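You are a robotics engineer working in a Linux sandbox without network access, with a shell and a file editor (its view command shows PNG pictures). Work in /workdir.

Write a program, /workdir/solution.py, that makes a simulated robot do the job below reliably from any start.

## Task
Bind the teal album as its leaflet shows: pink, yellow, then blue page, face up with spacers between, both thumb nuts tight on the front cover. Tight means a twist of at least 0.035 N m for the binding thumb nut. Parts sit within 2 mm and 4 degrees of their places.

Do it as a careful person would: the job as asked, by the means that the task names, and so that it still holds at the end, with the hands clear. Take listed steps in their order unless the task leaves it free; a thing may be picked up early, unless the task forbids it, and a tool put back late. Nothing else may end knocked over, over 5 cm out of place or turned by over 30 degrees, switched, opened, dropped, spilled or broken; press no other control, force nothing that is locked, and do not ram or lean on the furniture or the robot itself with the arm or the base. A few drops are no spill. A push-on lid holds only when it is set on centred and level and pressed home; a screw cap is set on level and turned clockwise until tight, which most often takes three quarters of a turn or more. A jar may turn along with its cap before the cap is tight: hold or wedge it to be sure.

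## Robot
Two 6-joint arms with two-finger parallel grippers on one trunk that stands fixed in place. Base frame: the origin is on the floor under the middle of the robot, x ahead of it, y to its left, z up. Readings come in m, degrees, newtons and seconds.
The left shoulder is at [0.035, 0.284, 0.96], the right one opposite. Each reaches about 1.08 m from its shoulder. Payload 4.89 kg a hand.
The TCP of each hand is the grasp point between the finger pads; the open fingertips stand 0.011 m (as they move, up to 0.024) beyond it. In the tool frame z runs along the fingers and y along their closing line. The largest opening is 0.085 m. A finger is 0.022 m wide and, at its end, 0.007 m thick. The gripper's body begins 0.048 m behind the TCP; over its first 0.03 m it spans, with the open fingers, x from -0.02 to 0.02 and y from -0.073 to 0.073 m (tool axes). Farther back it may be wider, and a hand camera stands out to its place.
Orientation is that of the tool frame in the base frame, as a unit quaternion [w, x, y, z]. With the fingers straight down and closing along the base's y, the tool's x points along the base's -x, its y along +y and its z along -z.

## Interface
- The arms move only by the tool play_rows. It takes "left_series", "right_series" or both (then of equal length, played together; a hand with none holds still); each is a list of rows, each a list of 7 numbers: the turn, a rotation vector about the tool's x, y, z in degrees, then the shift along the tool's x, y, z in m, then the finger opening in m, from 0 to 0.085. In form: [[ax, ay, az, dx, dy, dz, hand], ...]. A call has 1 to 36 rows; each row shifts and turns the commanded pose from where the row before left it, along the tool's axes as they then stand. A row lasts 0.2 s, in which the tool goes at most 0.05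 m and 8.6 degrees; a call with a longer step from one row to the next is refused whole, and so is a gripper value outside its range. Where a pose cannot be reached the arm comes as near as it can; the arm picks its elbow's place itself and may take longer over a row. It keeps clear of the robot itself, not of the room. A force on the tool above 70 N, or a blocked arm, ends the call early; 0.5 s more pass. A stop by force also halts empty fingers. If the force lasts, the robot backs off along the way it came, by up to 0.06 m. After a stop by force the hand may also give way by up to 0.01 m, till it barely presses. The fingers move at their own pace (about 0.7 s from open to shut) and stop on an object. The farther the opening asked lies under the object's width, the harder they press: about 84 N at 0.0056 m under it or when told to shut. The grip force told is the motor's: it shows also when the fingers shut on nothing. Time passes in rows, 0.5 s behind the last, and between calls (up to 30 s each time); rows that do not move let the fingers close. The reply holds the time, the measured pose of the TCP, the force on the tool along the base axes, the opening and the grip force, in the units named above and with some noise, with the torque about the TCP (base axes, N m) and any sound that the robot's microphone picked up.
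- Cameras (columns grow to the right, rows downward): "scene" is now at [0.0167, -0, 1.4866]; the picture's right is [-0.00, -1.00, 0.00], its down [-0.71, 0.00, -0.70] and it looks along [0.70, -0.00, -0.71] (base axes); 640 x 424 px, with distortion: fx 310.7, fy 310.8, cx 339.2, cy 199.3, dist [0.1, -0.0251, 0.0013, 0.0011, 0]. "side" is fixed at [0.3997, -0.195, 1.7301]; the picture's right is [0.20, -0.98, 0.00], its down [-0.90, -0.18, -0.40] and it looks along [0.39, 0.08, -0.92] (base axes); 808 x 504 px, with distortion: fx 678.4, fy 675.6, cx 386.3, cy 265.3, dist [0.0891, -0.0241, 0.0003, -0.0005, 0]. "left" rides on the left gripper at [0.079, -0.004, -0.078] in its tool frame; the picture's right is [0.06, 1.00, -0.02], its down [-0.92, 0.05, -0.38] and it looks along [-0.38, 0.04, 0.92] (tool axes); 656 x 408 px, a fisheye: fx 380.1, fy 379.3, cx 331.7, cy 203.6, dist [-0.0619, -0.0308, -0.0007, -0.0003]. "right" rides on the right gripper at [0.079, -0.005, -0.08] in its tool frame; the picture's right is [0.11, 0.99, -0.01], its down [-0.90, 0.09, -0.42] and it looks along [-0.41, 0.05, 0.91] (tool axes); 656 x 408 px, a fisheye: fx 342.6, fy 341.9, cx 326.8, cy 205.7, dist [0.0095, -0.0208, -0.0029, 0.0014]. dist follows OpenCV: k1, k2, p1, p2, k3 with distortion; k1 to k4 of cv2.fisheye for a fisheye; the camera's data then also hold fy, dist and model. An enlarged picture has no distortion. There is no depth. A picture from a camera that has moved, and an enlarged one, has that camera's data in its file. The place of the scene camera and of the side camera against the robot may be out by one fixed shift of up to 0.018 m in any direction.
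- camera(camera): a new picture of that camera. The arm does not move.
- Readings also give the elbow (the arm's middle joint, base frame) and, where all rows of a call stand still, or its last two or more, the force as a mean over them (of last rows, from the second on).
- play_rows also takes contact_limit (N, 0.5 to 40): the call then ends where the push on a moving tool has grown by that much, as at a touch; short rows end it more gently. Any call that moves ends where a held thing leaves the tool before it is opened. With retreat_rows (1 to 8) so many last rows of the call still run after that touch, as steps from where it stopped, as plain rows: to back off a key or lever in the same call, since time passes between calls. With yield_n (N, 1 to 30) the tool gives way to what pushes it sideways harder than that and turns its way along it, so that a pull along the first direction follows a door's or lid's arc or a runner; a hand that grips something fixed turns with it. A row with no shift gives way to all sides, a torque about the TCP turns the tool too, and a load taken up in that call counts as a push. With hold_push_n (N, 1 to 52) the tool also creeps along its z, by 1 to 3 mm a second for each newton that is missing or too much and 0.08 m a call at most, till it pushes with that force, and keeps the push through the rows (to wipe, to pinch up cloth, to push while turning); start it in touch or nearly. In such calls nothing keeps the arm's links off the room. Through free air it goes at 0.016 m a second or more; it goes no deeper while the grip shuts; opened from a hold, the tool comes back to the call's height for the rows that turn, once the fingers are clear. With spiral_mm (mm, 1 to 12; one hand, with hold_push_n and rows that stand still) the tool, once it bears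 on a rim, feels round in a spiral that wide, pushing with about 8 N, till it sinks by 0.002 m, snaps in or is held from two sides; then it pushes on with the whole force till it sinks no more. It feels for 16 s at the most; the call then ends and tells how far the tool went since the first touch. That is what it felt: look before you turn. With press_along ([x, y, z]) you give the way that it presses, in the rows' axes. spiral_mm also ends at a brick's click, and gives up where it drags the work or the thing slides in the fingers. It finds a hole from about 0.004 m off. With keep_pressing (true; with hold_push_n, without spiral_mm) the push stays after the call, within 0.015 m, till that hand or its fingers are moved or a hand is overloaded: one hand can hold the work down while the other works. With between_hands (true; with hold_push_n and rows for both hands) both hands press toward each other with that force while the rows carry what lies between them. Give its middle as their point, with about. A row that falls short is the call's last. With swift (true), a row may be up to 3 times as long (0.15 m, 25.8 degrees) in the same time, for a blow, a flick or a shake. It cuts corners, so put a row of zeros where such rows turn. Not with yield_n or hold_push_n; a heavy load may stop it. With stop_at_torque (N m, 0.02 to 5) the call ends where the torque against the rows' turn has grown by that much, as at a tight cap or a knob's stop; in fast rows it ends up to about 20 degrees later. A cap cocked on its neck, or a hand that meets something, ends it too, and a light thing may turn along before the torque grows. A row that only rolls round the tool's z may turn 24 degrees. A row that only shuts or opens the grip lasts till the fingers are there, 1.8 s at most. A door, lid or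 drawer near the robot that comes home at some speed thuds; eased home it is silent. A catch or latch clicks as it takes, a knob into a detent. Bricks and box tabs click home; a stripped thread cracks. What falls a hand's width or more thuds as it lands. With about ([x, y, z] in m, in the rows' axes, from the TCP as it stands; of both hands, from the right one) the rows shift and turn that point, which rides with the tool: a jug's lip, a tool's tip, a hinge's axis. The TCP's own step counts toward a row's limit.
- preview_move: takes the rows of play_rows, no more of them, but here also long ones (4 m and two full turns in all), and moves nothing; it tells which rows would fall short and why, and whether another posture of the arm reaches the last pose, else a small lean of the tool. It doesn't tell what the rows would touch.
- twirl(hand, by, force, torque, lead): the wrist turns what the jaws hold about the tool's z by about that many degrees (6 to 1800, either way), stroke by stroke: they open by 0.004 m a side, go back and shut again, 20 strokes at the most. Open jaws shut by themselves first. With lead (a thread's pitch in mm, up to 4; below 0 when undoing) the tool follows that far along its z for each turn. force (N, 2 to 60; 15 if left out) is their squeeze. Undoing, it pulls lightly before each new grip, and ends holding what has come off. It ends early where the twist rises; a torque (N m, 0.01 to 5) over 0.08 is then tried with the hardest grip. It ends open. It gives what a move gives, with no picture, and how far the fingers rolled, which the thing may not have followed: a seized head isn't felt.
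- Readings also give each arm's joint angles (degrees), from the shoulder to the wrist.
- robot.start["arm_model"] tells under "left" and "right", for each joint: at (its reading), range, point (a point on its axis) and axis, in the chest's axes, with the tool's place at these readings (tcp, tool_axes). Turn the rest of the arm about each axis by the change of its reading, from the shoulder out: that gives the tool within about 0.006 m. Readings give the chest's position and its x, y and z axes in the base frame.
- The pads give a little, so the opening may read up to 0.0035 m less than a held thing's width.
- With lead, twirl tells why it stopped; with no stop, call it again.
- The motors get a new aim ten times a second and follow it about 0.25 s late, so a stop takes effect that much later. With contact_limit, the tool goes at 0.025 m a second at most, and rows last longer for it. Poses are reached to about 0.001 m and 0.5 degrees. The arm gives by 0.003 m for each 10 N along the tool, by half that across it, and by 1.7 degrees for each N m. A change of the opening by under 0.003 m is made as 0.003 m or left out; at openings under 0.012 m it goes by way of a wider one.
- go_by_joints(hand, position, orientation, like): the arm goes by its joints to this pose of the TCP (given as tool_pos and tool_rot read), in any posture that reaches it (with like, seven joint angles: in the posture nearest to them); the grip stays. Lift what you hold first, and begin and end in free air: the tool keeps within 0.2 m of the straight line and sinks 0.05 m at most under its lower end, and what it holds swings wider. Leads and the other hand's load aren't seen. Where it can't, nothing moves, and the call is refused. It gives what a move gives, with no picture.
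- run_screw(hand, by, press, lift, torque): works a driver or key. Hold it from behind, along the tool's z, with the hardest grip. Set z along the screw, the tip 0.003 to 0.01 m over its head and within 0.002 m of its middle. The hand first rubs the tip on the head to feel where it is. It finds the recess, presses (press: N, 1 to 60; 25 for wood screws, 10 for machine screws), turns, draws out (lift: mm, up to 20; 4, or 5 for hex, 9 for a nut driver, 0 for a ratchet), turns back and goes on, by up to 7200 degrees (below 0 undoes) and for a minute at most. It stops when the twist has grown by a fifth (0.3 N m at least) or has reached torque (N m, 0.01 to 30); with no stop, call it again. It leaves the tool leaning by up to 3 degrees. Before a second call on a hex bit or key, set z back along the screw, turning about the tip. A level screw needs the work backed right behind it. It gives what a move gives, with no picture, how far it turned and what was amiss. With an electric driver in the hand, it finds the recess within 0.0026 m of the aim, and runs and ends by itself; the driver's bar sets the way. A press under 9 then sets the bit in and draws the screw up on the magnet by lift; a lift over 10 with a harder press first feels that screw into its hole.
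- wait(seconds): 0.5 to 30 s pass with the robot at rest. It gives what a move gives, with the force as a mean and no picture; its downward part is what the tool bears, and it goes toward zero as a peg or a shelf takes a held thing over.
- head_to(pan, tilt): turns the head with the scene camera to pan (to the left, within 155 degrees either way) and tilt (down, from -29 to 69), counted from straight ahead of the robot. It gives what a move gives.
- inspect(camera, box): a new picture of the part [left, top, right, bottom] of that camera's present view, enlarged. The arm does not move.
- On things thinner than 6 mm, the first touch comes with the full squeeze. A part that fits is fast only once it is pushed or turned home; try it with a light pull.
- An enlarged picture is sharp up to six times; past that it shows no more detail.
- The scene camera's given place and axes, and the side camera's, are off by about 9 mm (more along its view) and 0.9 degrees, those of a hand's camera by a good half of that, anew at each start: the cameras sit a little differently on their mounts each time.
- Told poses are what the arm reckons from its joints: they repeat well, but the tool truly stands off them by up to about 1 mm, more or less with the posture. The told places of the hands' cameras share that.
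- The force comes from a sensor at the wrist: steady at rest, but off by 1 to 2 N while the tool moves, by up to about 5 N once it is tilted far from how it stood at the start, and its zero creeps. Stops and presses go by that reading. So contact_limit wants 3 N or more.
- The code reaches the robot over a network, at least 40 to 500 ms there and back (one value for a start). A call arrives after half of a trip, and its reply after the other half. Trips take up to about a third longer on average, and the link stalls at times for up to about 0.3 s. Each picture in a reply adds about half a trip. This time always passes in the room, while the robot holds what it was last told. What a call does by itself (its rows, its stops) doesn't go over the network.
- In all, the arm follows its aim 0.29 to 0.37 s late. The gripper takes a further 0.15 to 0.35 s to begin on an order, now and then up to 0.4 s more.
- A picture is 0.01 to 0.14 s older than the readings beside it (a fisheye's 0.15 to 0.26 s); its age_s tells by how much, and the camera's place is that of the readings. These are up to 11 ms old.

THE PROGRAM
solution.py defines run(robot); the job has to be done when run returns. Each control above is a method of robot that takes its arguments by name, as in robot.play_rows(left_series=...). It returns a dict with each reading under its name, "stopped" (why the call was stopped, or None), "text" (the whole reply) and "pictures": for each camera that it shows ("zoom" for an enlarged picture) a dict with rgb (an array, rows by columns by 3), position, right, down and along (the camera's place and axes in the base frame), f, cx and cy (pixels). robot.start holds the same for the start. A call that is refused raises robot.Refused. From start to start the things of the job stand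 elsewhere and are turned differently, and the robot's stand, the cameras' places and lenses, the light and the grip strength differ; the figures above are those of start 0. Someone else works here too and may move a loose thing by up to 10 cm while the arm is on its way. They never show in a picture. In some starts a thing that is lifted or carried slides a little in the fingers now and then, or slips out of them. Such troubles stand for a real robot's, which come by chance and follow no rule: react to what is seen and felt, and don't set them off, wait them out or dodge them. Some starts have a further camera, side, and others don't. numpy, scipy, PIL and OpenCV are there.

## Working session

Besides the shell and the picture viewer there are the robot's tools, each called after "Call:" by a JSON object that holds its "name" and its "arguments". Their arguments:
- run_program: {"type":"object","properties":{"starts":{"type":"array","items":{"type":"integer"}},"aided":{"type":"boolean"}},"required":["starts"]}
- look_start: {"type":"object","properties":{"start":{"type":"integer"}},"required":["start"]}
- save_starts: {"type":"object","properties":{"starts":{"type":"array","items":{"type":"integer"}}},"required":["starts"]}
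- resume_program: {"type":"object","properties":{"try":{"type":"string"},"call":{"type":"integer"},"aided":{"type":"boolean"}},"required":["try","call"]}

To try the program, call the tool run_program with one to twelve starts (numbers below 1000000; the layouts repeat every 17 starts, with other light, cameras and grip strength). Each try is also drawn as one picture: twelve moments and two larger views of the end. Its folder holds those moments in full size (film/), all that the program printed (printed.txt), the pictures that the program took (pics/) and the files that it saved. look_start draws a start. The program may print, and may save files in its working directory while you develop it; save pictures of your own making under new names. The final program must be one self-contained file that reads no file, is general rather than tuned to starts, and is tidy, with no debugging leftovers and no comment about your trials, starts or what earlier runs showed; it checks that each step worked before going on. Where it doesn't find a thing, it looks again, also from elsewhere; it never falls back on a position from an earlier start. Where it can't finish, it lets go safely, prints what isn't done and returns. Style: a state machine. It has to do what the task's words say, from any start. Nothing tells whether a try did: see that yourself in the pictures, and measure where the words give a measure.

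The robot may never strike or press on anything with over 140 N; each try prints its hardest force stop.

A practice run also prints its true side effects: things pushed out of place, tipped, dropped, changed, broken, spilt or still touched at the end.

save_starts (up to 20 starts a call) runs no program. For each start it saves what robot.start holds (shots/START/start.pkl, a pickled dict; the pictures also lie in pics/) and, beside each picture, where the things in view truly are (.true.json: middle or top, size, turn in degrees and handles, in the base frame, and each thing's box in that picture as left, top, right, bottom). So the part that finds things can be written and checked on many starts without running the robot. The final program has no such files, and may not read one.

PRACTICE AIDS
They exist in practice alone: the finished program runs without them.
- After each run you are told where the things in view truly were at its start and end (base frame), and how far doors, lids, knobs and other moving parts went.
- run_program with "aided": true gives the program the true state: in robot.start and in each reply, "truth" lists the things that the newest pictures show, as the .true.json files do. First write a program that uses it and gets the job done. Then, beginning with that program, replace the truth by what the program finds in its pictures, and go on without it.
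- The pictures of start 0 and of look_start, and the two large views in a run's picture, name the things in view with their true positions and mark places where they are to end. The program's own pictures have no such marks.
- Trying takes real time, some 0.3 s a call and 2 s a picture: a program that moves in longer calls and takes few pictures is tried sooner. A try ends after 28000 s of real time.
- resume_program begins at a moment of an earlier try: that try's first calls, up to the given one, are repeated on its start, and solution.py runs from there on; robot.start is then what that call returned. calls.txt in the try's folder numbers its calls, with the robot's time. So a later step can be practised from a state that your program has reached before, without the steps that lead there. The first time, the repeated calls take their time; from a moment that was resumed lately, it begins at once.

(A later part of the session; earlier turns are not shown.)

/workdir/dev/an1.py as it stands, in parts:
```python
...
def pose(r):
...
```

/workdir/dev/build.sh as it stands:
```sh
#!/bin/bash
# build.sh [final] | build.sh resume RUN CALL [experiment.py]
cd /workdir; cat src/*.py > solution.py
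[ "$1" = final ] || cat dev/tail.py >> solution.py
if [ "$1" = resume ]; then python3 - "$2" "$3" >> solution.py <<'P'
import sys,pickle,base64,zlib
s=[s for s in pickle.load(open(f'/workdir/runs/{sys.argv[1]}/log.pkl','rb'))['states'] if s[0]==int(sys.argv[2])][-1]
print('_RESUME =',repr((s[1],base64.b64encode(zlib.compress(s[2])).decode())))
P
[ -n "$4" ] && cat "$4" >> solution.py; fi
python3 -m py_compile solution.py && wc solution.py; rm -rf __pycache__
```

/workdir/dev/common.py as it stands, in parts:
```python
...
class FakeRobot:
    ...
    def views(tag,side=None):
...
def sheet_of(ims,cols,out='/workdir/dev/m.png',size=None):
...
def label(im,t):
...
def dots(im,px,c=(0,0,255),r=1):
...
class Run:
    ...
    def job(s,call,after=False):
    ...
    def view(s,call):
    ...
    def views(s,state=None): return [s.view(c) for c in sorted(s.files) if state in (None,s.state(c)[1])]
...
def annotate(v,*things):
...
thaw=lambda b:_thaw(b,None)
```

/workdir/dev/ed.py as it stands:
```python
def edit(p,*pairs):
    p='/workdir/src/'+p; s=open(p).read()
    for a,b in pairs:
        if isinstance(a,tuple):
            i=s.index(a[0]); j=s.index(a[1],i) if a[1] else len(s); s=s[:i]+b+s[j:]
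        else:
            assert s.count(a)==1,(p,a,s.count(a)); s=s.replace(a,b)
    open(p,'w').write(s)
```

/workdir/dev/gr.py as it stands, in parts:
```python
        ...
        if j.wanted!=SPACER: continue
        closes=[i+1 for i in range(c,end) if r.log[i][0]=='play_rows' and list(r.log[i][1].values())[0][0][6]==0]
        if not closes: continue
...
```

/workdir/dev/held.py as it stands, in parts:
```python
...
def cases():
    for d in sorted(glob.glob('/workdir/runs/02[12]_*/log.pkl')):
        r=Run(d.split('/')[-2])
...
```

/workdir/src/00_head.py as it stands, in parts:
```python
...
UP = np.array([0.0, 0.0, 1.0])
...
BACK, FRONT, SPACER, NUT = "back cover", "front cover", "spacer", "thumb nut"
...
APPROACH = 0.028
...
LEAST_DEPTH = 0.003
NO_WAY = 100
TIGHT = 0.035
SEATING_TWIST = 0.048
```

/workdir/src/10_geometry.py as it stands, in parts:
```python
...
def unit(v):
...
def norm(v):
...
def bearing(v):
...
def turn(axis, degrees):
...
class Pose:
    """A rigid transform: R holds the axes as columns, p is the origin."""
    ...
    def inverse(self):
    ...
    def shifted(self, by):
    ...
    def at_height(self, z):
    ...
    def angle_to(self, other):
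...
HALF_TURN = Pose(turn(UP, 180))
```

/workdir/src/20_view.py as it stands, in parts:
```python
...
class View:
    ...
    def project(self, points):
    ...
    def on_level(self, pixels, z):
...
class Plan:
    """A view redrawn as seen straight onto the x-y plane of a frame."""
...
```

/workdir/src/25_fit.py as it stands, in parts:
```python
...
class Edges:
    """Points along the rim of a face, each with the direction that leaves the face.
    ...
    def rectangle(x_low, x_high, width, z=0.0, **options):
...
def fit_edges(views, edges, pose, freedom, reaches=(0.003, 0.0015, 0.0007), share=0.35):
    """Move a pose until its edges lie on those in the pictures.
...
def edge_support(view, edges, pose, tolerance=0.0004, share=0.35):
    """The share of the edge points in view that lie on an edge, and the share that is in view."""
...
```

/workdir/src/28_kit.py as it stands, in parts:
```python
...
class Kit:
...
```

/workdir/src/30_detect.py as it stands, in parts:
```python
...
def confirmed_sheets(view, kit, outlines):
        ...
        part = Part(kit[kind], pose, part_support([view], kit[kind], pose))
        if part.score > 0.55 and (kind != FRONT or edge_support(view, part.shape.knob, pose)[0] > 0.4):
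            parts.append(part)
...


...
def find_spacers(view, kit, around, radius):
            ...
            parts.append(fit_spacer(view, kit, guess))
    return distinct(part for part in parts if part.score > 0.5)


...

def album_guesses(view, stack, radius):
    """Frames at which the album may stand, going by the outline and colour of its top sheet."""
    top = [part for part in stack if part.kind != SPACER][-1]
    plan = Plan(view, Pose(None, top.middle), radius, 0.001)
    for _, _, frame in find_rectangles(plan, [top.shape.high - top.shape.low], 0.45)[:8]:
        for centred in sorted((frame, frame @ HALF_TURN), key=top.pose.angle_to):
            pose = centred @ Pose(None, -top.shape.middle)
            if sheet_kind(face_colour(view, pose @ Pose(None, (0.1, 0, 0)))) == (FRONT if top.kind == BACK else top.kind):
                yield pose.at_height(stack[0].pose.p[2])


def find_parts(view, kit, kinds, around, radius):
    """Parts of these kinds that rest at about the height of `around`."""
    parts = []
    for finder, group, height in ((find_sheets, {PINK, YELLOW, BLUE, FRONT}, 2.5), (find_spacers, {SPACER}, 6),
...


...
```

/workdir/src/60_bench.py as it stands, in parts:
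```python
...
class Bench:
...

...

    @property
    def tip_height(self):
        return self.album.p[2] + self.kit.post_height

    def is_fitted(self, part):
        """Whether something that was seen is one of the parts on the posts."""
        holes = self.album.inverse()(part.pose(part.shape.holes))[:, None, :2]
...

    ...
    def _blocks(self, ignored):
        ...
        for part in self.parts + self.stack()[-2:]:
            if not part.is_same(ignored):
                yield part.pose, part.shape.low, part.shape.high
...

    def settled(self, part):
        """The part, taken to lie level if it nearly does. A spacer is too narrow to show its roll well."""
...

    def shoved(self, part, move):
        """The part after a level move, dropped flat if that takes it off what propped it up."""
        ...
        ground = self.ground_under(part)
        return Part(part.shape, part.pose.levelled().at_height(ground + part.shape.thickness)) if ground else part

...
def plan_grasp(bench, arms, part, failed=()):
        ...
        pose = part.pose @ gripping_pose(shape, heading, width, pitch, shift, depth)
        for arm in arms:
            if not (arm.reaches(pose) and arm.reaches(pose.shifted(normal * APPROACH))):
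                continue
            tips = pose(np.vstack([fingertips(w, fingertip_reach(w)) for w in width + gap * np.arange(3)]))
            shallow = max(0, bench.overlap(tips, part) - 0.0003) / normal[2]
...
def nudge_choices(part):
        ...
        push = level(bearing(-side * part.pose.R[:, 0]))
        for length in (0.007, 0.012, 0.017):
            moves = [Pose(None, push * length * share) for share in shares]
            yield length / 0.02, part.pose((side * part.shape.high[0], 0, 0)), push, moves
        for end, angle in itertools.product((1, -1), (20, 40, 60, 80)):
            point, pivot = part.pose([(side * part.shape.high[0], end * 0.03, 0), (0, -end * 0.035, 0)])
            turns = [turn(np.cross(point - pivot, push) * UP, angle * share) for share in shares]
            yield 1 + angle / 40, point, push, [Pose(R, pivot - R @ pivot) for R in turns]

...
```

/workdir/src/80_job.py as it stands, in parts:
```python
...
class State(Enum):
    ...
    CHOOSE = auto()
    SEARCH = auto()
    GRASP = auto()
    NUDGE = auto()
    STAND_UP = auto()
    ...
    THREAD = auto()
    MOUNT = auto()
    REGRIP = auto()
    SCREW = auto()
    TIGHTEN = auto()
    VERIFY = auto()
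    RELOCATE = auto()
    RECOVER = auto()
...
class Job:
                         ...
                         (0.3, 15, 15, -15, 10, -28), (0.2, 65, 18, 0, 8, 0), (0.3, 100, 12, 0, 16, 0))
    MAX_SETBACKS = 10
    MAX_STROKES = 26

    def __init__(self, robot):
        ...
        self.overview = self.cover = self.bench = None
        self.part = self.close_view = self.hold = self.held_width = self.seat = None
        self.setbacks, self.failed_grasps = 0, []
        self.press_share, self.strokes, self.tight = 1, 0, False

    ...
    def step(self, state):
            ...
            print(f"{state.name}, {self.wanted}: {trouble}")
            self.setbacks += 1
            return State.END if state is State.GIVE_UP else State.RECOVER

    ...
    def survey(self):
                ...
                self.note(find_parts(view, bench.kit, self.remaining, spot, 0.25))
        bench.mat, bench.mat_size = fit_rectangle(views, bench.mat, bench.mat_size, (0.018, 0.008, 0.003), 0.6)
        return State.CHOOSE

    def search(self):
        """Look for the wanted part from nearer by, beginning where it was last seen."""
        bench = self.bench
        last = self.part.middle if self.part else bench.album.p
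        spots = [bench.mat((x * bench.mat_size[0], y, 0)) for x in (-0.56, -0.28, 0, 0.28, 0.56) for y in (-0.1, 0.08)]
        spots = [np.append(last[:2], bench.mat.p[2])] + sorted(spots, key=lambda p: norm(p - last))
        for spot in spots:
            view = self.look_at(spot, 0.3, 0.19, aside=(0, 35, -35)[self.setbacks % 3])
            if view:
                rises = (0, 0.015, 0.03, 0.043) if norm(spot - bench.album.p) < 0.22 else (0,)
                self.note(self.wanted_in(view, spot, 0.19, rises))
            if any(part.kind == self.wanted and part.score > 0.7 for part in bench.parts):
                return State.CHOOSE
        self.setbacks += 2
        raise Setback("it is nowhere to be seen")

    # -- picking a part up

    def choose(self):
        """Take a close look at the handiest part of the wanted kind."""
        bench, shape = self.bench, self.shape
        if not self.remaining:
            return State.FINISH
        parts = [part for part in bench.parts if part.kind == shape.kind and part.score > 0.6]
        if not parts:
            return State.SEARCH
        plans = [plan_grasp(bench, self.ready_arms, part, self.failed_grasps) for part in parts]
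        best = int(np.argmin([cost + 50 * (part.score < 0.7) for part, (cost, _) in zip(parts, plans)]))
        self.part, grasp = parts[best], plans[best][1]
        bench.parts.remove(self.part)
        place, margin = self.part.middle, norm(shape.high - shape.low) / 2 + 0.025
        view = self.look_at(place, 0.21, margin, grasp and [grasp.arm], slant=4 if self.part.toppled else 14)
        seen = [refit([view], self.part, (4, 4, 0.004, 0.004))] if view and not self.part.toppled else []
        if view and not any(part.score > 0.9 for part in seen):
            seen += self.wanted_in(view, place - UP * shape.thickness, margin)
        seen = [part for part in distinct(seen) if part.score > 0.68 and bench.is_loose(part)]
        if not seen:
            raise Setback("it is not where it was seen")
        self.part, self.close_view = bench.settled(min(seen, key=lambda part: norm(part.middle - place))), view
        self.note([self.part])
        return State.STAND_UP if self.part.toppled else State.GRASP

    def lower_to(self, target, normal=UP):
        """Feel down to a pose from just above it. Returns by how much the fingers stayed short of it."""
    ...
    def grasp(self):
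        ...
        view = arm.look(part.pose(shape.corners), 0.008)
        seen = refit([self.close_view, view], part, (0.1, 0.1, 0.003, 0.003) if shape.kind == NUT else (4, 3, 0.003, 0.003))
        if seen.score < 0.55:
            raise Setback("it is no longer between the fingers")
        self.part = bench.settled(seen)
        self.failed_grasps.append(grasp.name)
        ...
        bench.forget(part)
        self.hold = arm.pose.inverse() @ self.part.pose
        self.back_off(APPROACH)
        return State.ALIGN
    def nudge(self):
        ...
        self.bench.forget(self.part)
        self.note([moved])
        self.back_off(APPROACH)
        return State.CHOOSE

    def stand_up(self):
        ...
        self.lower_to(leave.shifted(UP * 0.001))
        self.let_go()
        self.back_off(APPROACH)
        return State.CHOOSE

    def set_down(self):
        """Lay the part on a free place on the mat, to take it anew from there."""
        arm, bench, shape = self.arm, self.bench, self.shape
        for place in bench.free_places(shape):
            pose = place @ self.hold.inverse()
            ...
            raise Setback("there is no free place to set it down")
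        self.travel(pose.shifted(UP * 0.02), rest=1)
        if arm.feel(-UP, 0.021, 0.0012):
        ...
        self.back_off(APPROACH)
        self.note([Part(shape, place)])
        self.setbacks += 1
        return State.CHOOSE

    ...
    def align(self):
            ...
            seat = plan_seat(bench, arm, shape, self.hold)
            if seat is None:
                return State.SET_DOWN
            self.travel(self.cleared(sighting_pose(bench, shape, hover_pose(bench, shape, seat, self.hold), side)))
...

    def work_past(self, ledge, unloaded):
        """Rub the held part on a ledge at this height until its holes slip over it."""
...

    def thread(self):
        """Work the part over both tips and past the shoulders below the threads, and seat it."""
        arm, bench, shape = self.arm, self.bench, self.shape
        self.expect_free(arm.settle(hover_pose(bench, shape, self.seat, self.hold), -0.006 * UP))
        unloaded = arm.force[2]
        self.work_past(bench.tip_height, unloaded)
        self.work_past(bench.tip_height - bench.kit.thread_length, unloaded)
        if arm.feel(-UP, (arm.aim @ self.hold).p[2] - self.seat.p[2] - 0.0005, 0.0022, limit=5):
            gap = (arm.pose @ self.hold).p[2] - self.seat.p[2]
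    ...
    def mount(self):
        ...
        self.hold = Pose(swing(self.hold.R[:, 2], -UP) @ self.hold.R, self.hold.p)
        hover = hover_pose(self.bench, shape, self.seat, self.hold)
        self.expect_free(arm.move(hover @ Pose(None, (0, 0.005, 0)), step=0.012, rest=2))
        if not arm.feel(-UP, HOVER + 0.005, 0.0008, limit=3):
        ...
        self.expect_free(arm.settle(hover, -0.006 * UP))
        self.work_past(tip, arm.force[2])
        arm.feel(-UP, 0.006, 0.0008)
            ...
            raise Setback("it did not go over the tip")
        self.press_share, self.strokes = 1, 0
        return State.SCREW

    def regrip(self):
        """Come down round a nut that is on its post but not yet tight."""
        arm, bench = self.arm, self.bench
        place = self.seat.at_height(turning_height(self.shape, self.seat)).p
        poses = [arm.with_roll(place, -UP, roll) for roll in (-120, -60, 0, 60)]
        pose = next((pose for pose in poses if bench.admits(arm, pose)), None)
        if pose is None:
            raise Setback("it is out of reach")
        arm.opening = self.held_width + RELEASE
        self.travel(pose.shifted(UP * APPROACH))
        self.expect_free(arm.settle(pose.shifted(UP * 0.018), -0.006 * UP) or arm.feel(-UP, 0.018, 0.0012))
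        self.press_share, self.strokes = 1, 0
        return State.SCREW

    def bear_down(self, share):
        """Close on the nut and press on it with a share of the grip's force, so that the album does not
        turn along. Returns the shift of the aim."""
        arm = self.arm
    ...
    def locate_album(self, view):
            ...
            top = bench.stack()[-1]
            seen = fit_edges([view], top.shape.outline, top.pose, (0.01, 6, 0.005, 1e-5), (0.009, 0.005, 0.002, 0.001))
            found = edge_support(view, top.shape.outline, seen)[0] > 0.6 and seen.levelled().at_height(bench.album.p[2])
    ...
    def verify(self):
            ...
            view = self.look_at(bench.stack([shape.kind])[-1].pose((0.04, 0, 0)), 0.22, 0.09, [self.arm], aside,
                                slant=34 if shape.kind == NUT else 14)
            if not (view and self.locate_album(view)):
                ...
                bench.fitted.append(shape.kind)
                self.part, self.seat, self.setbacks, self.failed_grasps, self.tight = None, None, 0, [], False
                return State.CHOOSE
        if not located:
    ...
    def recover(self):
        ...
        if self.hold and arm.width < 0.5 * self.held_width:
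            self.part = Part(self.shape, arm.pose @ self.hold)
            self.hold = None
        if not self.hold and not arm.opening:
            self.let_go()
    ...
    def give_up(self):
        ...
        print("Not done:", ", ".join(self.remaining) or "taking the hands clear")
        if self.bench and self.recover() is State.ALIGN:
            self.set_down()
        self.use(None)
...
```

View /workdir/dev/m.png

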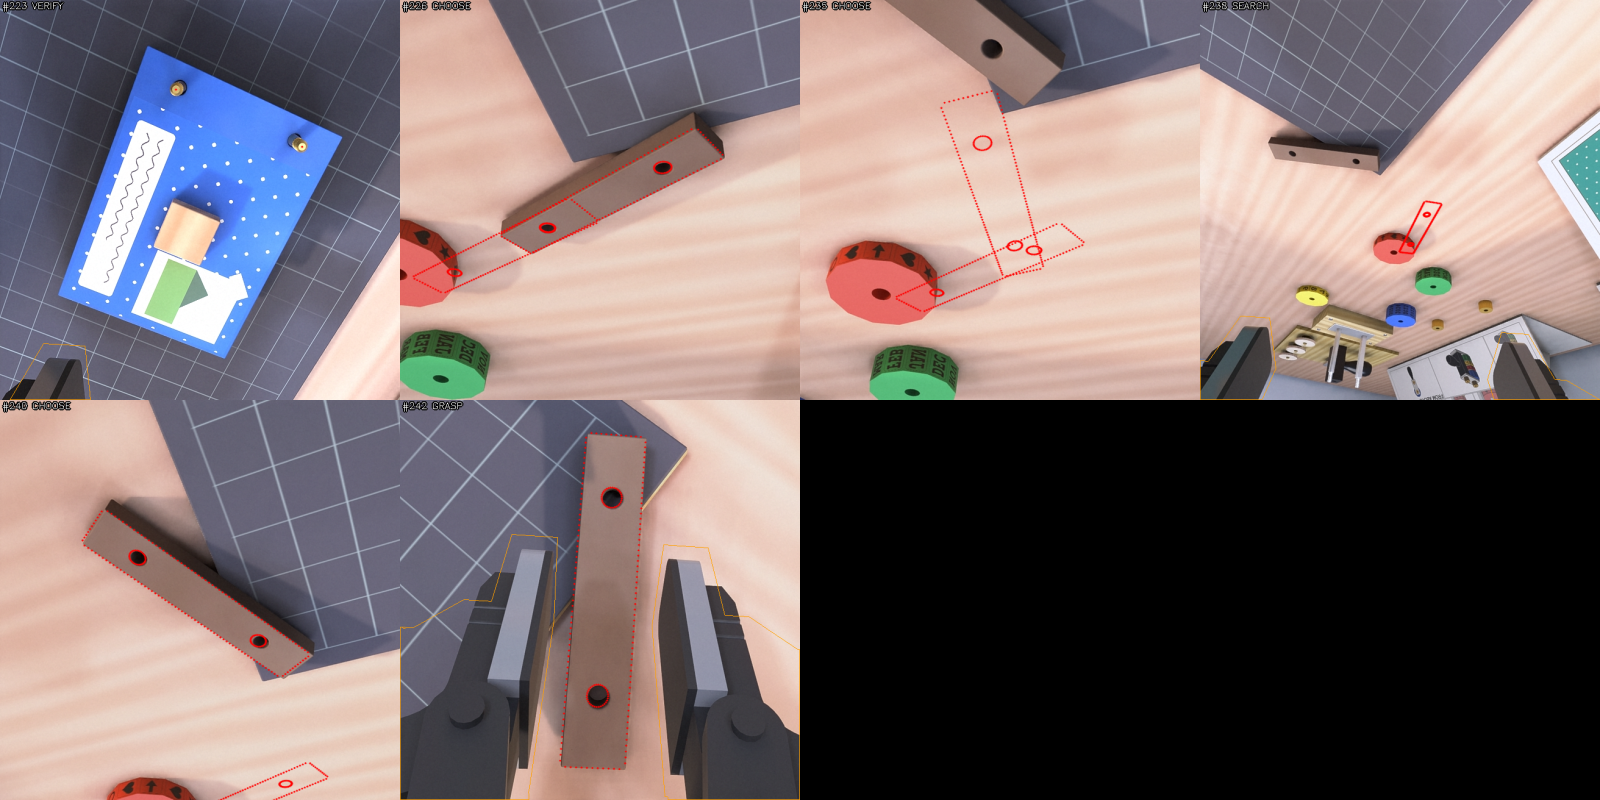

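```bash
cd /workdir/dev && cat > nud.py <<'E'
from common import *
ims=[]
for d in sorted(glob.glob(f'/workdir/runs/{sys.argv[1]}/log.pkl')):
    r=Run(d.split('/')[-2])
    for k,(c,st,_) in enumerate(r.states[:-1]):
        e=r.states[k+1][0]
        if st!='NUDGE' or e==c: continue
        j=thaw(r.states[k][2]); j2=thaw(r.states[k+1][2]); b=j.bench; M=b.mat(Edges.rectangle(-b.mat_size[0]/2,b.mat_size[0]/2,b.mat_size[1],spacing=0.004).points)
        a=j2.arm; T=[]
        for x in (e-2,e-1): a._read(r.log[x-1][2]); T.append(a.pose(fingertips(0,.0238))); print(r.name,x,a.force,(T[-1][:,2].min()-b.mat.p[2]).round(4),(a.reply['stopped'] or '')[:20])
        for x in (c,min(x for x in r.files if x>e)):
            v=r.view(x); im=annotate(v,M,min(j2.bench.parts,key=lambda p:norm(p.middle-j.part.middle))); dots(im,v.project(T[0]),(0,255,0)); dots(im,v.project(T[1]),(255,255,0)); ims.append(label(im,' '*15+r.name))
sheet_of(ims,6,size=310)
E
python3 nud.py '022_*'
```

```text
022_start20 218 [-1.  -0.7  1. ] 0.0018 
022_start20 219 [ 1.63 -2.64  4.64] 0.0036 
022_start20 227 [-0.2 -0.8  0.6] 0.0023 
022_start20 228 [-0.05 -0.37  0.8 ] 0.0029 
022_start22 59 [ 1.7 -1.2 -0.6] -0.0022 
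022_start22 60 [ 2.18 -1.61 -0.87] -0.0027 
022_start22 231 [-3.  -1.8 -0.5] 0.0008 
022_start22 232 [-3.23  0.11  1.29] 0.001 
022_start24 164 [-0.5  3.1 -2.4] -0.0036 
022_start24 165 [ 0.02  4.29 -2.8 ] -0.0036 
022_start29 223 [-0.8 -1.  -0.2] -0.0037 
022_start29 224 [-0.93 -2.42  1.47] -0.0034 
022_start32 208 [ 0.  -0.5  0.2] 0.0033 
022_start32 209 [-0.11 -0.45 -0.43] 0.0037 
```

View /workdir/dev/m.png

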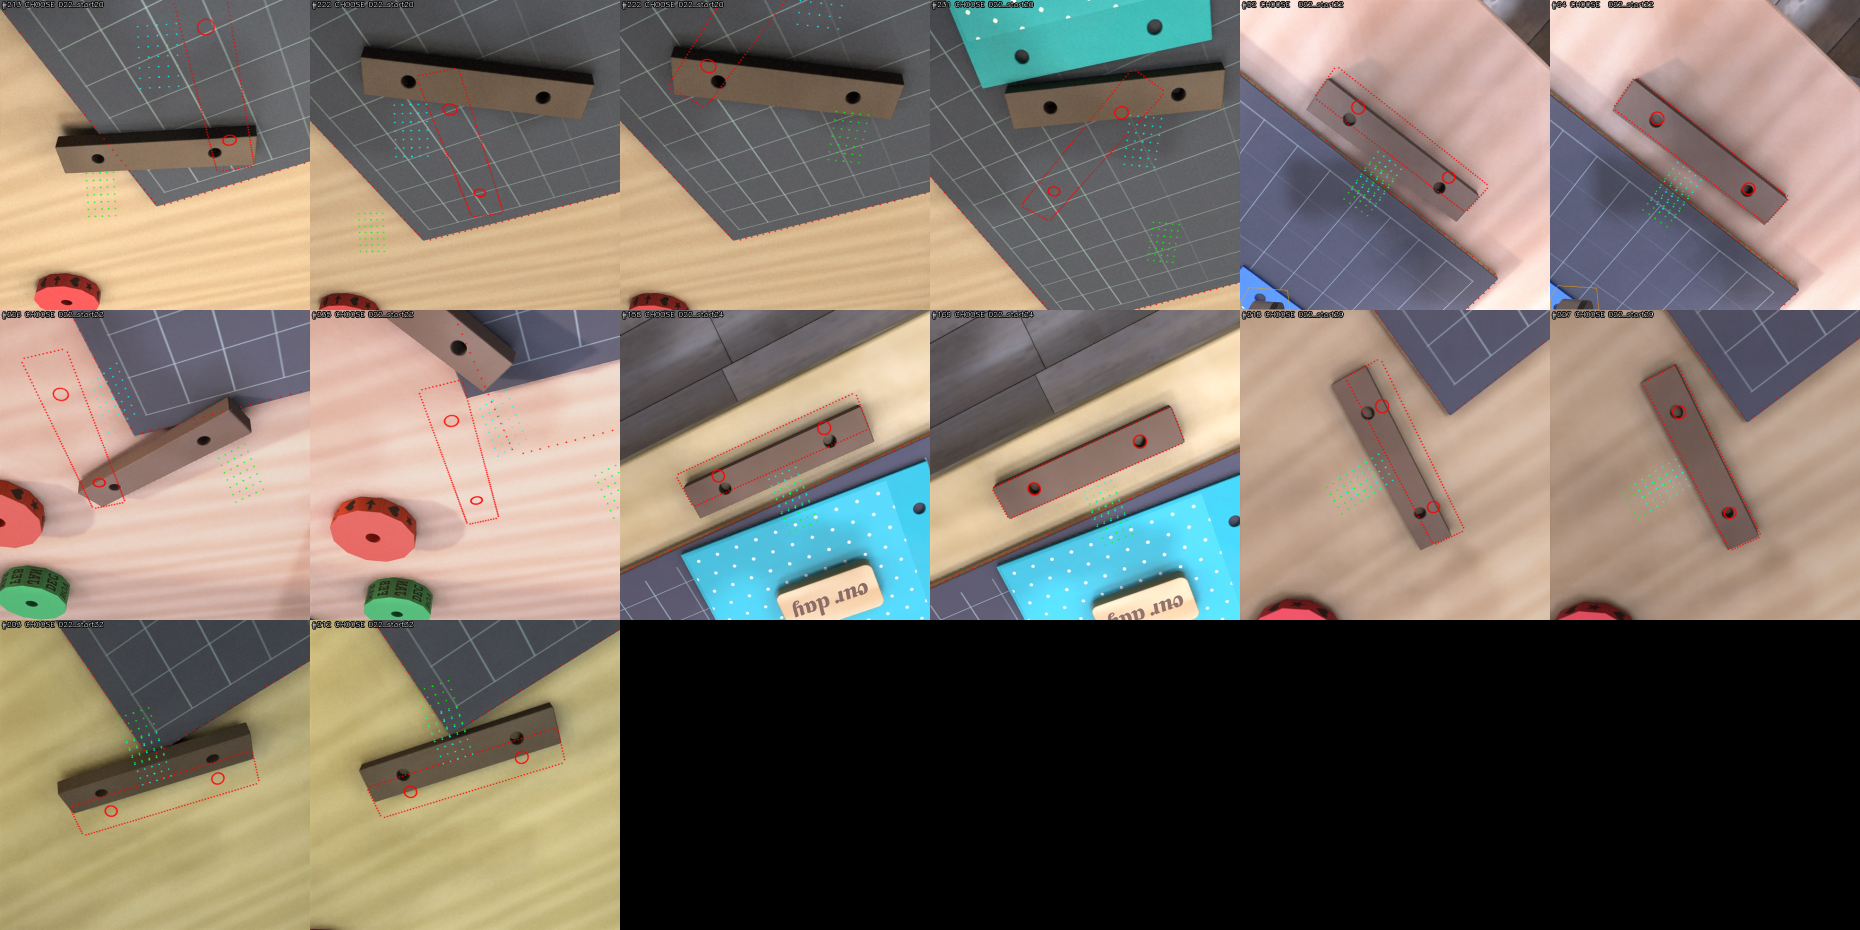

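```bash
cd /workdir/dev && cat > e1.py <<'E'
from ed import edit
edit('30_detect.py',
(('def album_guesses(','def find_parts('),'''def album_guesses(view, stack, radius):
    """Frames at which the album may stand, going by the outline, knob and colour of its top sheet."""
    top = [part for part in stack if part.kind != SPACER][-1]
    shape = top.shape
    plan = Plan(view, Pose(None, top.middle), radius, 0.001)
    for _, _, frame in find_rectangles(plan, [shape.high - shape.low], 0.45)[:8]:
        for centred in sorted((frame, frame @ HALF_TURN), key=top.pose.angle_to):
            pose = fit_edges([view], shape.outline, centred @ Pose(None, -shape.middle), LEVEL_FREEDOM).levelled()
            if (sheet_kind(face_colour(view, pose @ Pose(None, (0.016, 0, 0)))) == (FRONT if top.kind == BACK else top.kind)
                    and all(edge_support(view, edges, pose, 0.0015)[0] > 0.4 for edges in (shape.outline, shape.knob) if edges)):
                yield pose.at_height(stack[0].pose.p[2])


'''))
edit('00_head.py',('NO_WAY = 100\n','NO_WAY = 100\nLEVEL_FREEDOM = (0.01, 6, 0.005, 1e-5)\n'))
edit('60_bench.py',
(('    def settled(self, part):','    def shoved('),'''    def is_in_the_way(self, part):
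        """Whether a good share of a part lies on the album or on another part."""
        rim = part.pose(part.shape.outline.points)
        heights = self.heights(rim, part, 0)
        return np.mean((self.mat.p[2] + 0.001 < heights) & (heights < rim[:, 2])) > 0.1

    def settled(self, part, view):
        """The part, taken to lie level if it nearly does. A spacer is too narrow to show its roll
        well, so it is tried flat on the ground if nothing is known to prop it up."""
        ground = self.ground_under(part)
        if part.kind == SPACER and ground is not None and part.pose.tilt > 2.5:
            a, b = view.on_level(view.project(part.pose(part.shape.holes)), ground + part.shape.thickness)
            flat = Part(part.shape, Pose(turn(UP, bearing(b - a) - 90), (a + b) / 2))
            flat = refit([view], flat, (0.01, 2, 0.002, 0.001), (0.001, 0.0006))
            if flat.score > 0.7:
                return flat.levelled()
        return part.levelled() if part.pose.tilt < 2.5 else part

'''),
('''        return Part(part.shape, part.pose.levelled().at_height(ground + part.shape.thickness)) if ground else part''',
'''        return part if ground is None else Part(part.shape, part.pose.levelled().at_height(ground + part.shape.thickness))'''),
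('for length in (0.007, 0.012, 0.017):','for length in (0.007, 0.012, 0.017, 0.035, 0.055, 0.075):'),
('yield length / 0.02, part','yield length / 0.025, part'),
('end * 0.03, 0), (0, -end * 0.035, 0)])','end * 0.039, 0), (0, -end * 0.035, 0)])'),
('yield 1 + angle / 40, point','yield 4 + angle / 40, point'),
('''        for arm in arms:
            if (all(bench.admits(arm, pose) for pose in [poses[0].shifted(UP * APPROACH), *poses[::4]])
                    and bench.overlap(np.vstack([pose(tips) for pose in poses]), margin=0) < 0.0003):
''','''        first, *later = (bench.overlap(pose(tips), margin=0) for pose in poses)
        for arm in arms if first < 0.0003 and max(later) < max(first + 0.0001, -0.0022) else ():
            if all(bench.admits(arm, pose) for pose in [poses[0].shifted(UP * APPROACH), *poses[::4]]):
'''))
edit('80_job.py',
('    SEARCH = auto()\n','    SEARCH = auto()\n    EXAMINE = auto()\n'),
('    MOUNT = auto()\n','    MOUNT = auto()\n    TUG = auto()\n'),
('''        self.setbacks, self.failed_grasps = 0, []
''','''        self.setbacks, self.failed_grasps, self.threadings = 0, [], 0
        self.surveyed = self.lost = False
'''),
('''    MAX_SETBACKS = 10
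''','''    # A held part's distance from the camera is its least sure measure, so further tries vary it.
    DISTANCE_TRIALS = (0, -0.0025, 0.0025)
    MAX_SETBACKS = 12
'''),
('''(0.018, 0.008, 0.003), 0.6)
''','''(0.018, 0.008, 0.003), 0.6)
        self.surveyed = True
'''),
(('    def search(self):','    def lower_to('),'''    def search(self):
        """Look for a part of the wanted kind that is not yet known, beginning where one was last seen."""
        bench = self.bench
        known, self.lost = self.candidates, False
        last = self.part.middle if self.part else bench.album.p
        spots = [bench.mat((x * bench.mat_size[0], y, 0)) for x in (-0.56, -0.28, 0, 0.28, 0.56) for y in (-0.1, 0.08)]
        spots = [np.append(last[:2], bench.mat.p[2])] + sorted(spots, key=lambda p: norm(p - last))
        for spot in spots[:4] if known else spots:
            view = self.look_at(spot, 0.3, 0.19, aside=(0, 35, -35)[self.setbacks % 3])
            if view:
                rises = (0, 0.015, 0.03, 0.043) if norm(spot - bench.album.p) < 0.25 else (0,)
                self.note(self.wanted_in(view, spot, 0.19, rises))
            for part in self.candidates:
                if part.score > 0.7 and not any(map(part.is_same, known)):
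                    self.part = part
                    return State.EXAMINE
        self.setbacks += 0 if known else 3
        raise Setback("it is nowhere to be seen")

    # -- picking a part up

    def choose(self):
        """Choose the handiest part of the wanted kind, or one that is in the way."""
        bench = self.bench
        if not self.remaining:
            return State.FINISH
        if not self.surveyed:
            return State.SURVEY
        if self.lost or not self.candidates:
            return State.SEARCH
        self.part = min(self.candidates, key=lambda part: (
            part.score < 0.7, not bench.is_in_the_way(part), plan_grasp(bench, self.ready_arms, part, self.failed_grasps)[0]))
        return State.EXAMINE

    def examine(self):
        """Take a close look at the chosen part."""
        bench, shape, part = self.bench, self.shape, self.part
        _, grasp = plan_grasp(bench, self.ready_arms, part, self.failed_grasps)
        place, margin = part.middle, norm(shape.high - shape.low) / 2 + 0.025
        view = self.look_at(place, 0.21, margin, grasp and [grasp.arm], slant=4 if part.toppled else 14)
        bench.forget(part)
        seen = [refit([view], part, (4, 4, 0.004, 0.004))] if view and not part.toppled else []
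        if view and not any(other.score > 0.9 for other in seen):
            seen += self.wanted_in(view, place - UP * shape.thickness, margin)
        seen = [other for other in distinct(seen) if other.score > 0.68 and bench.is_loose(other)]
        if not seen:
            self.lost = True
            raise Setback("it is not where it was seen")
        self.part, self.close_view = bench.settled(min(seen, key=lambda other: norm(other.middle - place)), view), view
        bench.forget(self.part)
        self.note([self.part])
        return State.STAND_UP if self.part.toppled else State.GRASP

'''),
('''    @property
    def ready_arms(self):''','''    @property
    def candidates(self):
        return [part for part in self.bench.parts if part.kind == self.wanted and part.score > 0.6]

    @property
    def ready_arms(self):'''),
('''        seen = refit([self.close_view, view], part, (0.1, 0.1, 0.003, 0.003) if shape.kind == NUT else (4, 3, 0.003, 0.003))
''','''        seen = refit([self.close_view, view], part, (0.1 if shape.kind == NUT else 4, 3, 0.003, 0.003))
        seen = refit([view], seen, (0.1, 1, 0.001, 0.0003), (0.0015, 0.0006))
'''),
('self.part = bench.settled(seen)','self.part = bench.settled(seen, view)'),
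('''        self.hold = arm.pose.inverse() @ self.part.pose
''','''        self.hold, self.threadings = arm.pose.inverse() @ self.part.pose, 0
'''),
('''        self.note([moved])
        self.back_off(APPROACH)
        return State.CHOOSE''','''        self.part = moved
        self.back_off(APPROACH)
        return State.EXAMINE'''),
('''        self.let_go()
        self.back_off(APPROACH)
        return State.CHOOSE

''','''        self.let_go()
        self.back_off(APPROACH)
        return State.EXAMINE

'''),
(('        for place in bench.free_places(shape):','        self.travel(pose.shifted(UP * 0.02), rest=1)'),
'''        places = (place for place in bench.free_places(shape) if bench.admits(arm, place @ self.hold.inverse()))
        place = min(itertools.islice(places, 0, 24, 3), default=None,
                    key=lambda place: plan_grasp(bench, self.ready_arms, Part(shape, place))[0])
        if place is None:
            raise Setback("there is no free place to set it down")
        pose = place @ self.hold.inverse()
'''),
('''        self.note([Part(shape, place)])
        self.setbacks += 1
        return State.CHOOSE''','''        self.part, self.seat = Part(shape, place), None
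        self.setbacks += 1
        return State.EXAMINE'''),
('''            if seat is None:
                return State.SET_DOWN''','''            if seat is None or self.threadings == len(self.DISTANCE_TRIALS):
                return State.SET_DOWN'''),
(('    def work_past(','    def thread(self):'),'''    def rub_on(self, ledge, radius):
        """Rub the held part on a ledge at this height, so that its holes slip over it."""
        above = self.seat.at_height(ledge + self.shape.thickness + 0.001)
        self.expect_free(self.arm.move(above @ self.hold.inverse(), step=0.0025, contact_limit=6)
                         or self.arm.rub(above.p, radius, 0.004))

    def work_past(self, ledge, unloaded):
        for radius in (0.001, 0.0016):
            self.rub_on(ledge, radius)
            print('rub', radius, round(self.arm.force[2] - unloaded,1))
            if self.arm.force[2] - unloaded < 2.5 and not self.pushed_up():
                return
        raise Setback("it is caught on the posts")

'''),
('''        self.expect_free(arm.settle(hover_pose(bench, shape, self.seat, self.hold), -0.006 * UP))
        unloaded = arm.force[2]
        self.work_past(bench.tip_height, unloaded)
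        self.work_past(bench.tip_height - bench.kit.thread_length, unloaded)
''','''        trial = self.DISTANCE_TRIALS[self.threadings] * self.seat.R @ unit(self.hold.inverse()(arm.camera.p))
        self.seat, self.threadings = self.seat.shifted(trial * (1, 1, 0)), self.threadings + 1
        self.expect_free(arm.settle(hover_pose(bench, shape, self.seat, self.hold), -0.006 * UP))
        unloaded = arm.force[2]
        self.work_past(bench.tip_height + trial[2], unloaded)
        self.work_past(bench.tip_height + trial[2] - bench.kit.thread_length, unloaded)
'''),
(('        self.work_past(tip, arm.force[2])','    def regrip('),'''        self.press_share, self.strokes = 1, 0
        for radius in (0.001, 0.0016):
            self.rub_on(tip, radius)
            arm.feel(-UP, 0.006, 0.0008)
            print('mount', round(1e3*((arm.pose @ self.hold).p[2] - shape.thickness - tip),1), 'tip', round(1e3*(tip - self.bench.tip_height),1))
            if (arm.pose @ self.hold).p[2] - shape.thickness < tip - 0.0016:
                return State.SCREW
        raise Setback("it did not go over the tip")

    def tug(self):
        """Lift the nut off its post a little. If the post comes along, the thread has caught after all."""
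        arm, tip = self.arm, self.seat.at_height(self.bench.tip_height).p
        self.back_off(0.02)
        if find_tip(arm.look(tip, 0.016), self.bench.kit, tip, 0.008):
            return State.ALIGN
        arm.feel(-UP, 0.022, 0.0012)
        self.press_share, self.strokes = 1, 0
        return State.SCREW

'''),
('''        hover = hover_pose(self.bench, shape, self.seat, self.hold)
''','''        self.threadings += 1
        hover = hover_pose(self.bench, shape, self.seat, self.hold)
'''),
('top.pose, (0.01, 6, 0.005, 1e-5), (0.009','top.pose, LEVEL_FREEDOM, (0.009'),
('''slant=34 if shape.kind == NUT else 14)''','''slant=14 if shape.knob and not self.setbacks else 34)'''),
('''        self.seat = None
        raise Setback("it is not seen on its seat")''','''        self.part, self.seat, self.lost = Part(shape, self.seat), None, True
        raise Setback("it is not seen on its seat")'''),
('''                self.part, self.seat, self.setbacks, self.failed_grasps, self.tight = None, None, 0, [], False
''','''                self.part, self.seat, self.setbacks, self.failed_grasps = None, None, 0, []
                self.tight = self.lost = False
'''),
('''        self.setbacks += 1
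        for aside in (0, 40, -40):''','''        self.setbacks, self.surveyed = self.setbacks + 1, False
        for aside in (0, 40, -40):'''),
('''            self.part = Part(self.shape, arm.pose @ self.hold)
            self.hold = None
''','''            self.part, self.hold, self.lost = Part(self.shape, arm.pose @ self.hold), None, True
        if self.hold and self.seat and self.wanted == NUT and norm((arm.pose @ self.hold).p - self.seat.p) < 0.011:
            return State.TUG
'''),
('''        if self.bench and self.recover() is State.ALIGN:
            self.set_down()''','''        state = self.bench and self.recover()
        if state is State.TUG:
            self.let_go()
            self.rise_over_posts()
        elif state is State.ALIGN:
            self.set_down()'''))
E
python3 e1.py; cat > t.py <<'E'
from common import *
def rep(tag,j,p):
    b=j.bench;t=time.time(); c,g=plan_grasp(b,j.ready_arms,p)
    n=None if g else plan_nudge(b,j.ready_arms,p)
    print(tag,p.middle.round(3),'tilt %.0f'%p.pose.tilt,round(c,1),g and 'depth %.1f'%(1e3*g.depth),n and (n[0].side,'lean',round(180-n[1][0].tilt),'turn',round(n[2].pose.angle_to(p.pose)),((n[1][-1].p-n[1][0].p)*1e3).round(),'depth %.1f'%(1e3*(p.pose.p[2]-n[1][0](fingertips(0,.0238))[:,2].min())),'then %.1f'%plan_grasp(b,j.ready_arms,n[2])[0]),round(time.time()-t,1))
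for d in sorted(glob.glob('/workdir/runs/02[12]_*/log.pkl')):
    r=Run(d.split('/')[-2]); first=True
    for s in r.states:
        if s[1]=='CHOOSE' and first:
            first=False; b=thaw(s[2]).bench
            for p in b.parts:
                if b.is_in_the_way(p): print(r.name,'in the way',p.kind,p.middle,round(p.score,2))
        if s[1]=='GRASP' and r.name[:3]=='022':
            j=thaw(s[2])
            if j.part.kind!=SPACER: continue
            v=r.view(s[0]); p=j.bench.settled(j.part,v); j.bench.forget(j.part)
            if j.part.pose.tilt-p.pose.tilt>2.5: print(r.name,s[0],'flattened',round(j.part.pose.tilt),round(j.part.score,2),round(p.score,2))
            if plan_grasp(j.bench,j.ready_arms,p)[0]>8: rep(f'{r.name} {s[0]}',j,p)
for n in (22,24):
    r=Run(f'022_start{n}')
    for v in r.views('RELOCATE'):
        if r.log[v.call-2][0]=='play_rows': print(n,v.call,[(g.p.round(4),round(g.yaw,1)) for g in album_guesses(v,v.job.bench.stack(),0.19)])
E
python3 t.py
```

```text
021_start22 in the way spacer [ 1.0053 -0.0299  0.7552] 0.57
021_start22 in the way spacer [ 0.9983 -0.0135  0.7504] 0.54
021_start22 in the way spacer [ 0.9847 -0.0051  0.7559] 0.54
021_start22 in the way spacer [ 1.0269 -0.0645  0.7646] 0.52
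021_start22 in the way spacer [ 1.115  -0.2046  0.7528] 0.51
021_start22 in the way spacer [0.9519 0.0358 0.7577] 0.51
021_start25 in the way spacer [ 0.6311 -0.1504  0.7479] 0.51
021_start32 in the way spacer [ 0.879  -0.0852  0.7598] 0.53
021_start33 in the way pink page [ 0.9029 -0.1033  0.7597] 1.0
021_start33 in the way spacer [ 0.8803 -0.3344  0.7634] 0.99
021_start33 in the way spacer [ 0.9504 -0.2906  0.7621] 0.79
022_start20 213 [ 1.051 -0.135  0.747] tilt 0 100 None ('right', 'lean', 35, 'turn', 60, array([-54., -53.,   0.]), 'depth 5.5', 'then 5.9') 4.8
022_start20 222 [ 0.972 -0.132  0.748] tilt 0 100 None ('right', 'lean', 25, 'turn', 60, array([-61., -43.,   0.]), 'depth 5.5', 'then 2.5') 3.7
022_start22 in the way spacer [ 1.1154 -0.2043  0.7531] 0.52
022_start22 52 [0.581 0.287 0.75 ] tilt 0 100 None ('right', 'lean', 25, 'turn', 0, array([-5.,  5.,  0.]), 'depth 4.0', 'then 1.4') 2.0
022_start22 226 [ 1.073 -0.174  0.754] tilt 9 100 None ('right', 'lean', 45, 'turn', 60, array([-16., -73.,   0.]), 'depth 2.9', 'then 6.6') 8.4
022_start24 158 [ 0.772 -0.158  0.74 ] tilt 0 100 None ('right', 'lean', 35, 'turn', 0, array([-4., -5.,  0.]), 'depth 4.0', 'then 1.9') 1.9
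022_start26 59 flattened 13 0.91 0.86
022_start26 352 [0.656 0.138 0.744] tilt 0 100 None ('right', 'lean', 0, 'turn', 60, array([-70.,  31.,   0.]), 'depth 5.5', 'then 1.7') 12.3
022_start29 190 flattened 22 0.91 0.99
022_start29 196 flattened 19 0.92 0.99
022_start29 202 flattened 17 0.93 0.99
022_start29 212 flattened 15 0.95 1.0
022_start29 218 flattened 12 0.98 0.99
022_start32 203 [ 0.933 -0.209  0.758] tilt 27 100 None ('right', 'lean', 0, 'turn', 27, array([11.,  6.,  0.]), 'depth 1.6', 'then 4.8') 1.9
22 256 [(array([0.7334, 0.0317, 0.7516]), np.float64(-53.7)), (array([0.7445, 0.0165, 0.7516]), np.float64(-53.7)), (array([ 0.8054, -0.0664,  0.7516]), np.float64(126.3))]
22 263 [(array([0.7335, 0.0317, 0.7516]), np.float64(-53.8)), (array([0.7533, 0.0462, 0.7516]), np.float64(-53.8))]
22 270 [(array([0.7333, 0.032 , 0.7516]), np.float64(-53.9)), (array([ 0.7939, -0.0511,  0.7516]), np.float64(126.1)), (array([0.7521, 0.046 , 0.7516]), np.float64(-53.2)), (array([ 0.8138, -0.0364,  0.7516]), np.float64(126.8))]
22 283 [(array([0.7335, 0.0318, 0.7516]), np.float64(-53.7)), (array([0.7446, 0.0167, 0.7516]), np.float64(-53.8)), (array([ 0.8054, -0.0663,  0.7516]), np.float64(126.2))]
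22 290 [(array([0.7333, 0.0319, 0.7516]), np.float64(-53.8)), (array([0.7532, 0.0464, 0.7516]), np.float64(-53.8)), (array([ 0.8061, -0.0673,  0.7516]), np.float64(126.3))]
22 298 [(array([0.7335, 0.0319, 0.7516]), np.float64(-53.9)), (array([0.7524, 0.0459, 0.7516]), np.float64(-53.3)), (array([ 0.814 , -0.0365,  0.7516]), np.float64(126.7))]
22 311 [(array([0.7332, 0.0318, 0.7516]), np.float64(-53.8)), (array([ 0.8138, -0.0368,  0.7516]), np.float64(126.2)), (array([0.7444, 0.0167, 0.7516]), np.float64(-53.9)), (array([ 0.805 , -0.0664,  0.7516]), np.float64(126.1))]
22 318 [(array([0.7335, 0.0321, 0.7516]), np.float64(-53.8)), (array([0.7533, 0.0466, 0.7516]), np.float64(-53.8))]
24 308 []
24 310 []
24 312 []
24 321 []
24 323 []
24 325 []
24 334 []
24 336 []
24 338 []
24 347 []
24 349 []
24 351 []
24 360 []
24 362 []
24 364 []
```

```bash
cd /workdir/dev && python3 - <<'E'
from ed import edit
edit('30_detect.py',('edge_support(view, edges, pose, 0.0015)[0] > 0.4','edge_support(view, edges, pose)[0] > 0.45'),('for part in parts if part.score > 0.5)','for part in parts if part.score > 0.6)'))
edit('80_job.py',('part.kind == self.wanted and part.score > 0.6]','part.kind == self.wanted]'))
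edit('60_bench.py',('            if not part.is_same(ignored):','            if part.score > 0.7 and not part.is_same(ignored):'))
from common import *
r=Run('022_start22')
for v in r.views('RELOCATE'):
    if r.log[v.call-2][0]=='play_rows': print(v.call,[(g.p.round(4),round(g.yaw,1)) for g in album_guesses(v,v.job.bench.stack(),0.19)])
r=Run('021_start21')
for v in r.views('SEARCH')[:8]: print(v.call,[(g.p.round(4),round(g.yaw,1)) for g in album_guesses(v,v.job.bench.stack(),0.19)])
r=Run('021_start33'); j=thaw([s for s in r.states if s[1]=='CHOOSE'][0][2])
for p in j.bench.parts: print(p.kind,p.middle,round(p.score,2),round(p.pose.tilt),j.bench.is_in_the_way(p))
sheet_of([annotate(v,*j.bench.parts) for v in r.views('SURVEY')],3,size=600)
E
```

```text
256 [(array([0.7334, 0.0317, 0.7516]), np.float64(-53.7))]
263 [(array([0.7335, 0.0317, 0.7516]), np.float64(-53.8))]
270 [(array([0.7333, 0.032 , 0.7516]), np.float64(-53.9))]
283 [(array([0.7335, 0.0318, 0.7516]), np.float64(-53.7))]
290 [(array([0.7333, 0.0319, 0.7516]), np.float64(-53.8))]
298 [(array([0.7335, 0.0319, 0.7516]), np.float64(-53.9))]
311 [(array([0.7332, 0.0318, 0.7516]), np.float64(-53.8))]
318 [(array([0.7335, 0.0321, 0.7516]), np.float64(-53.8))]
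392 [(array([0.6499, 0.1389, 0.7398]), np.float64(-39.9)), (array([0.7342, 0.0683, 0.7398]), np.float64(140.1))]
394 [(array([0.6501, 0.1389, 0.7398]), np.float64(-40.0)), (array([0.7343, 0.0681, 0.7398]), np.float64(140.0))]
396 []
399 [(array([0.6506, 0.1396, 0.7398]), np.float64(-40.1)), (array([0.7346, 0.0687, 0.7398]), np.float64(139.9))]
401 []
403 []
406 []
409 [(array([0.6498, 0.1397, 0.7398]), np.float64(-40.1))]
pink page [ 0.9029 -0.1033  0.7597] 1.0 0 False
front cover [ 0.8075 -0.224   0.7594] 1.0 0 False
thumb nut [ 0.5907 -0.0524  0.768 ] 1.0 0 False
thumb nut [ 0.6668 -0.1232  0.7679] 1.0 0 False
yellow page [0.5441 0.0641 0.7601] 1.0 0 False
blue page [0.6272 0.1531 0.7592] 1.0 0 False
spacer [0.4406 0.1048 0.7627] 1.0 1 False
spacer [ 0.8803 -0.3344  0.7634] 0.99 0 False
spacer [0.4939 0.2386 0.7625] 0.99 4 False
spacer [ 0.9504 -0.2906  0.7621] 0.79 6 False
pink page [ 0.9819 -0.1698  0.7582] 0.58 0 False
spacer [ 0.9045 -0.2886  0.7627] 0.58 1 False
```

View /workdir/dev/m.png

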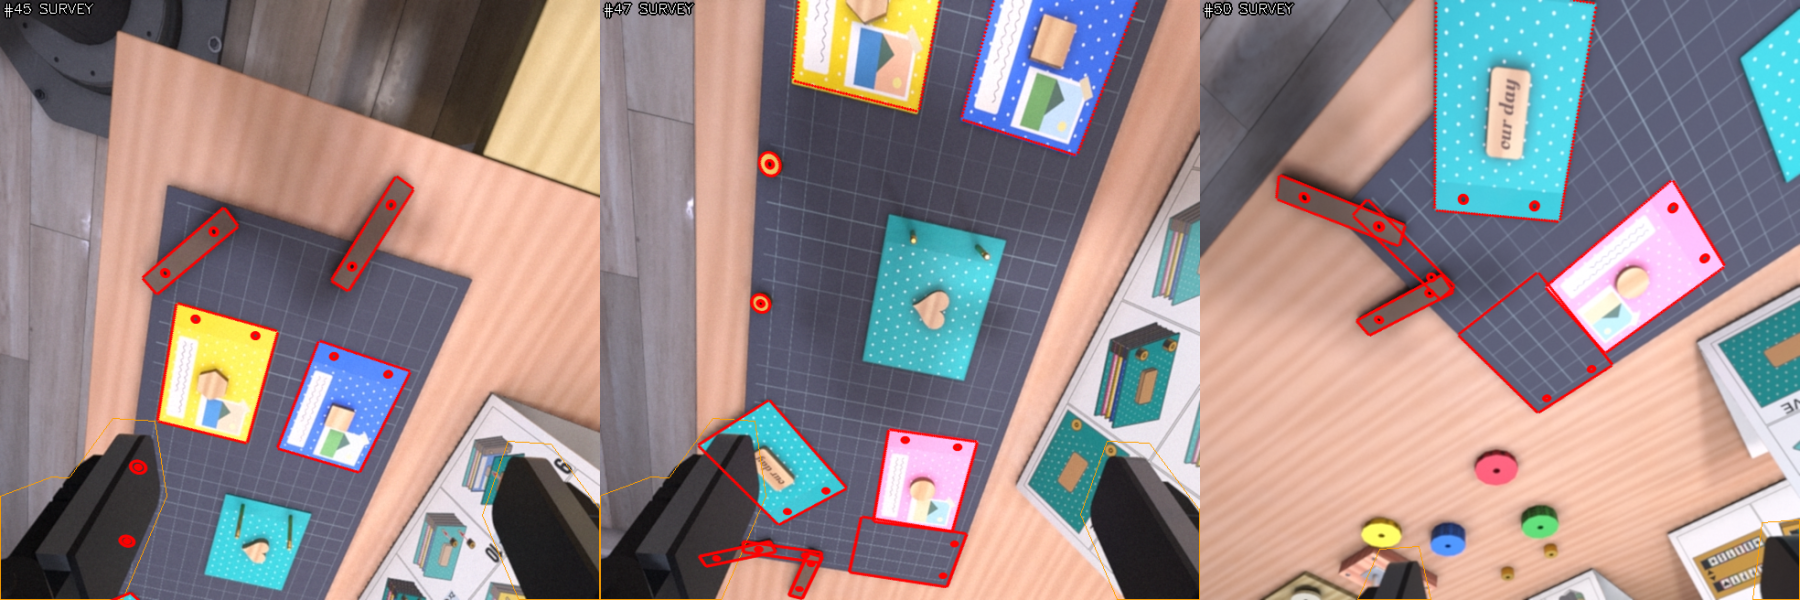

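```bash
cd /workdir/dev && python3 - <<'E'
from ed import edit
edit('30_detect.py',('if part.score > 0.55 and (kind','if part.score > 0.6 and (kind'))
E
./build.sh; python3 -m pyflakes ../solution.py 2>&1 | head
```

```text
  2216  12781 108463 solution.py
python3.13: No module named pyflakes
```

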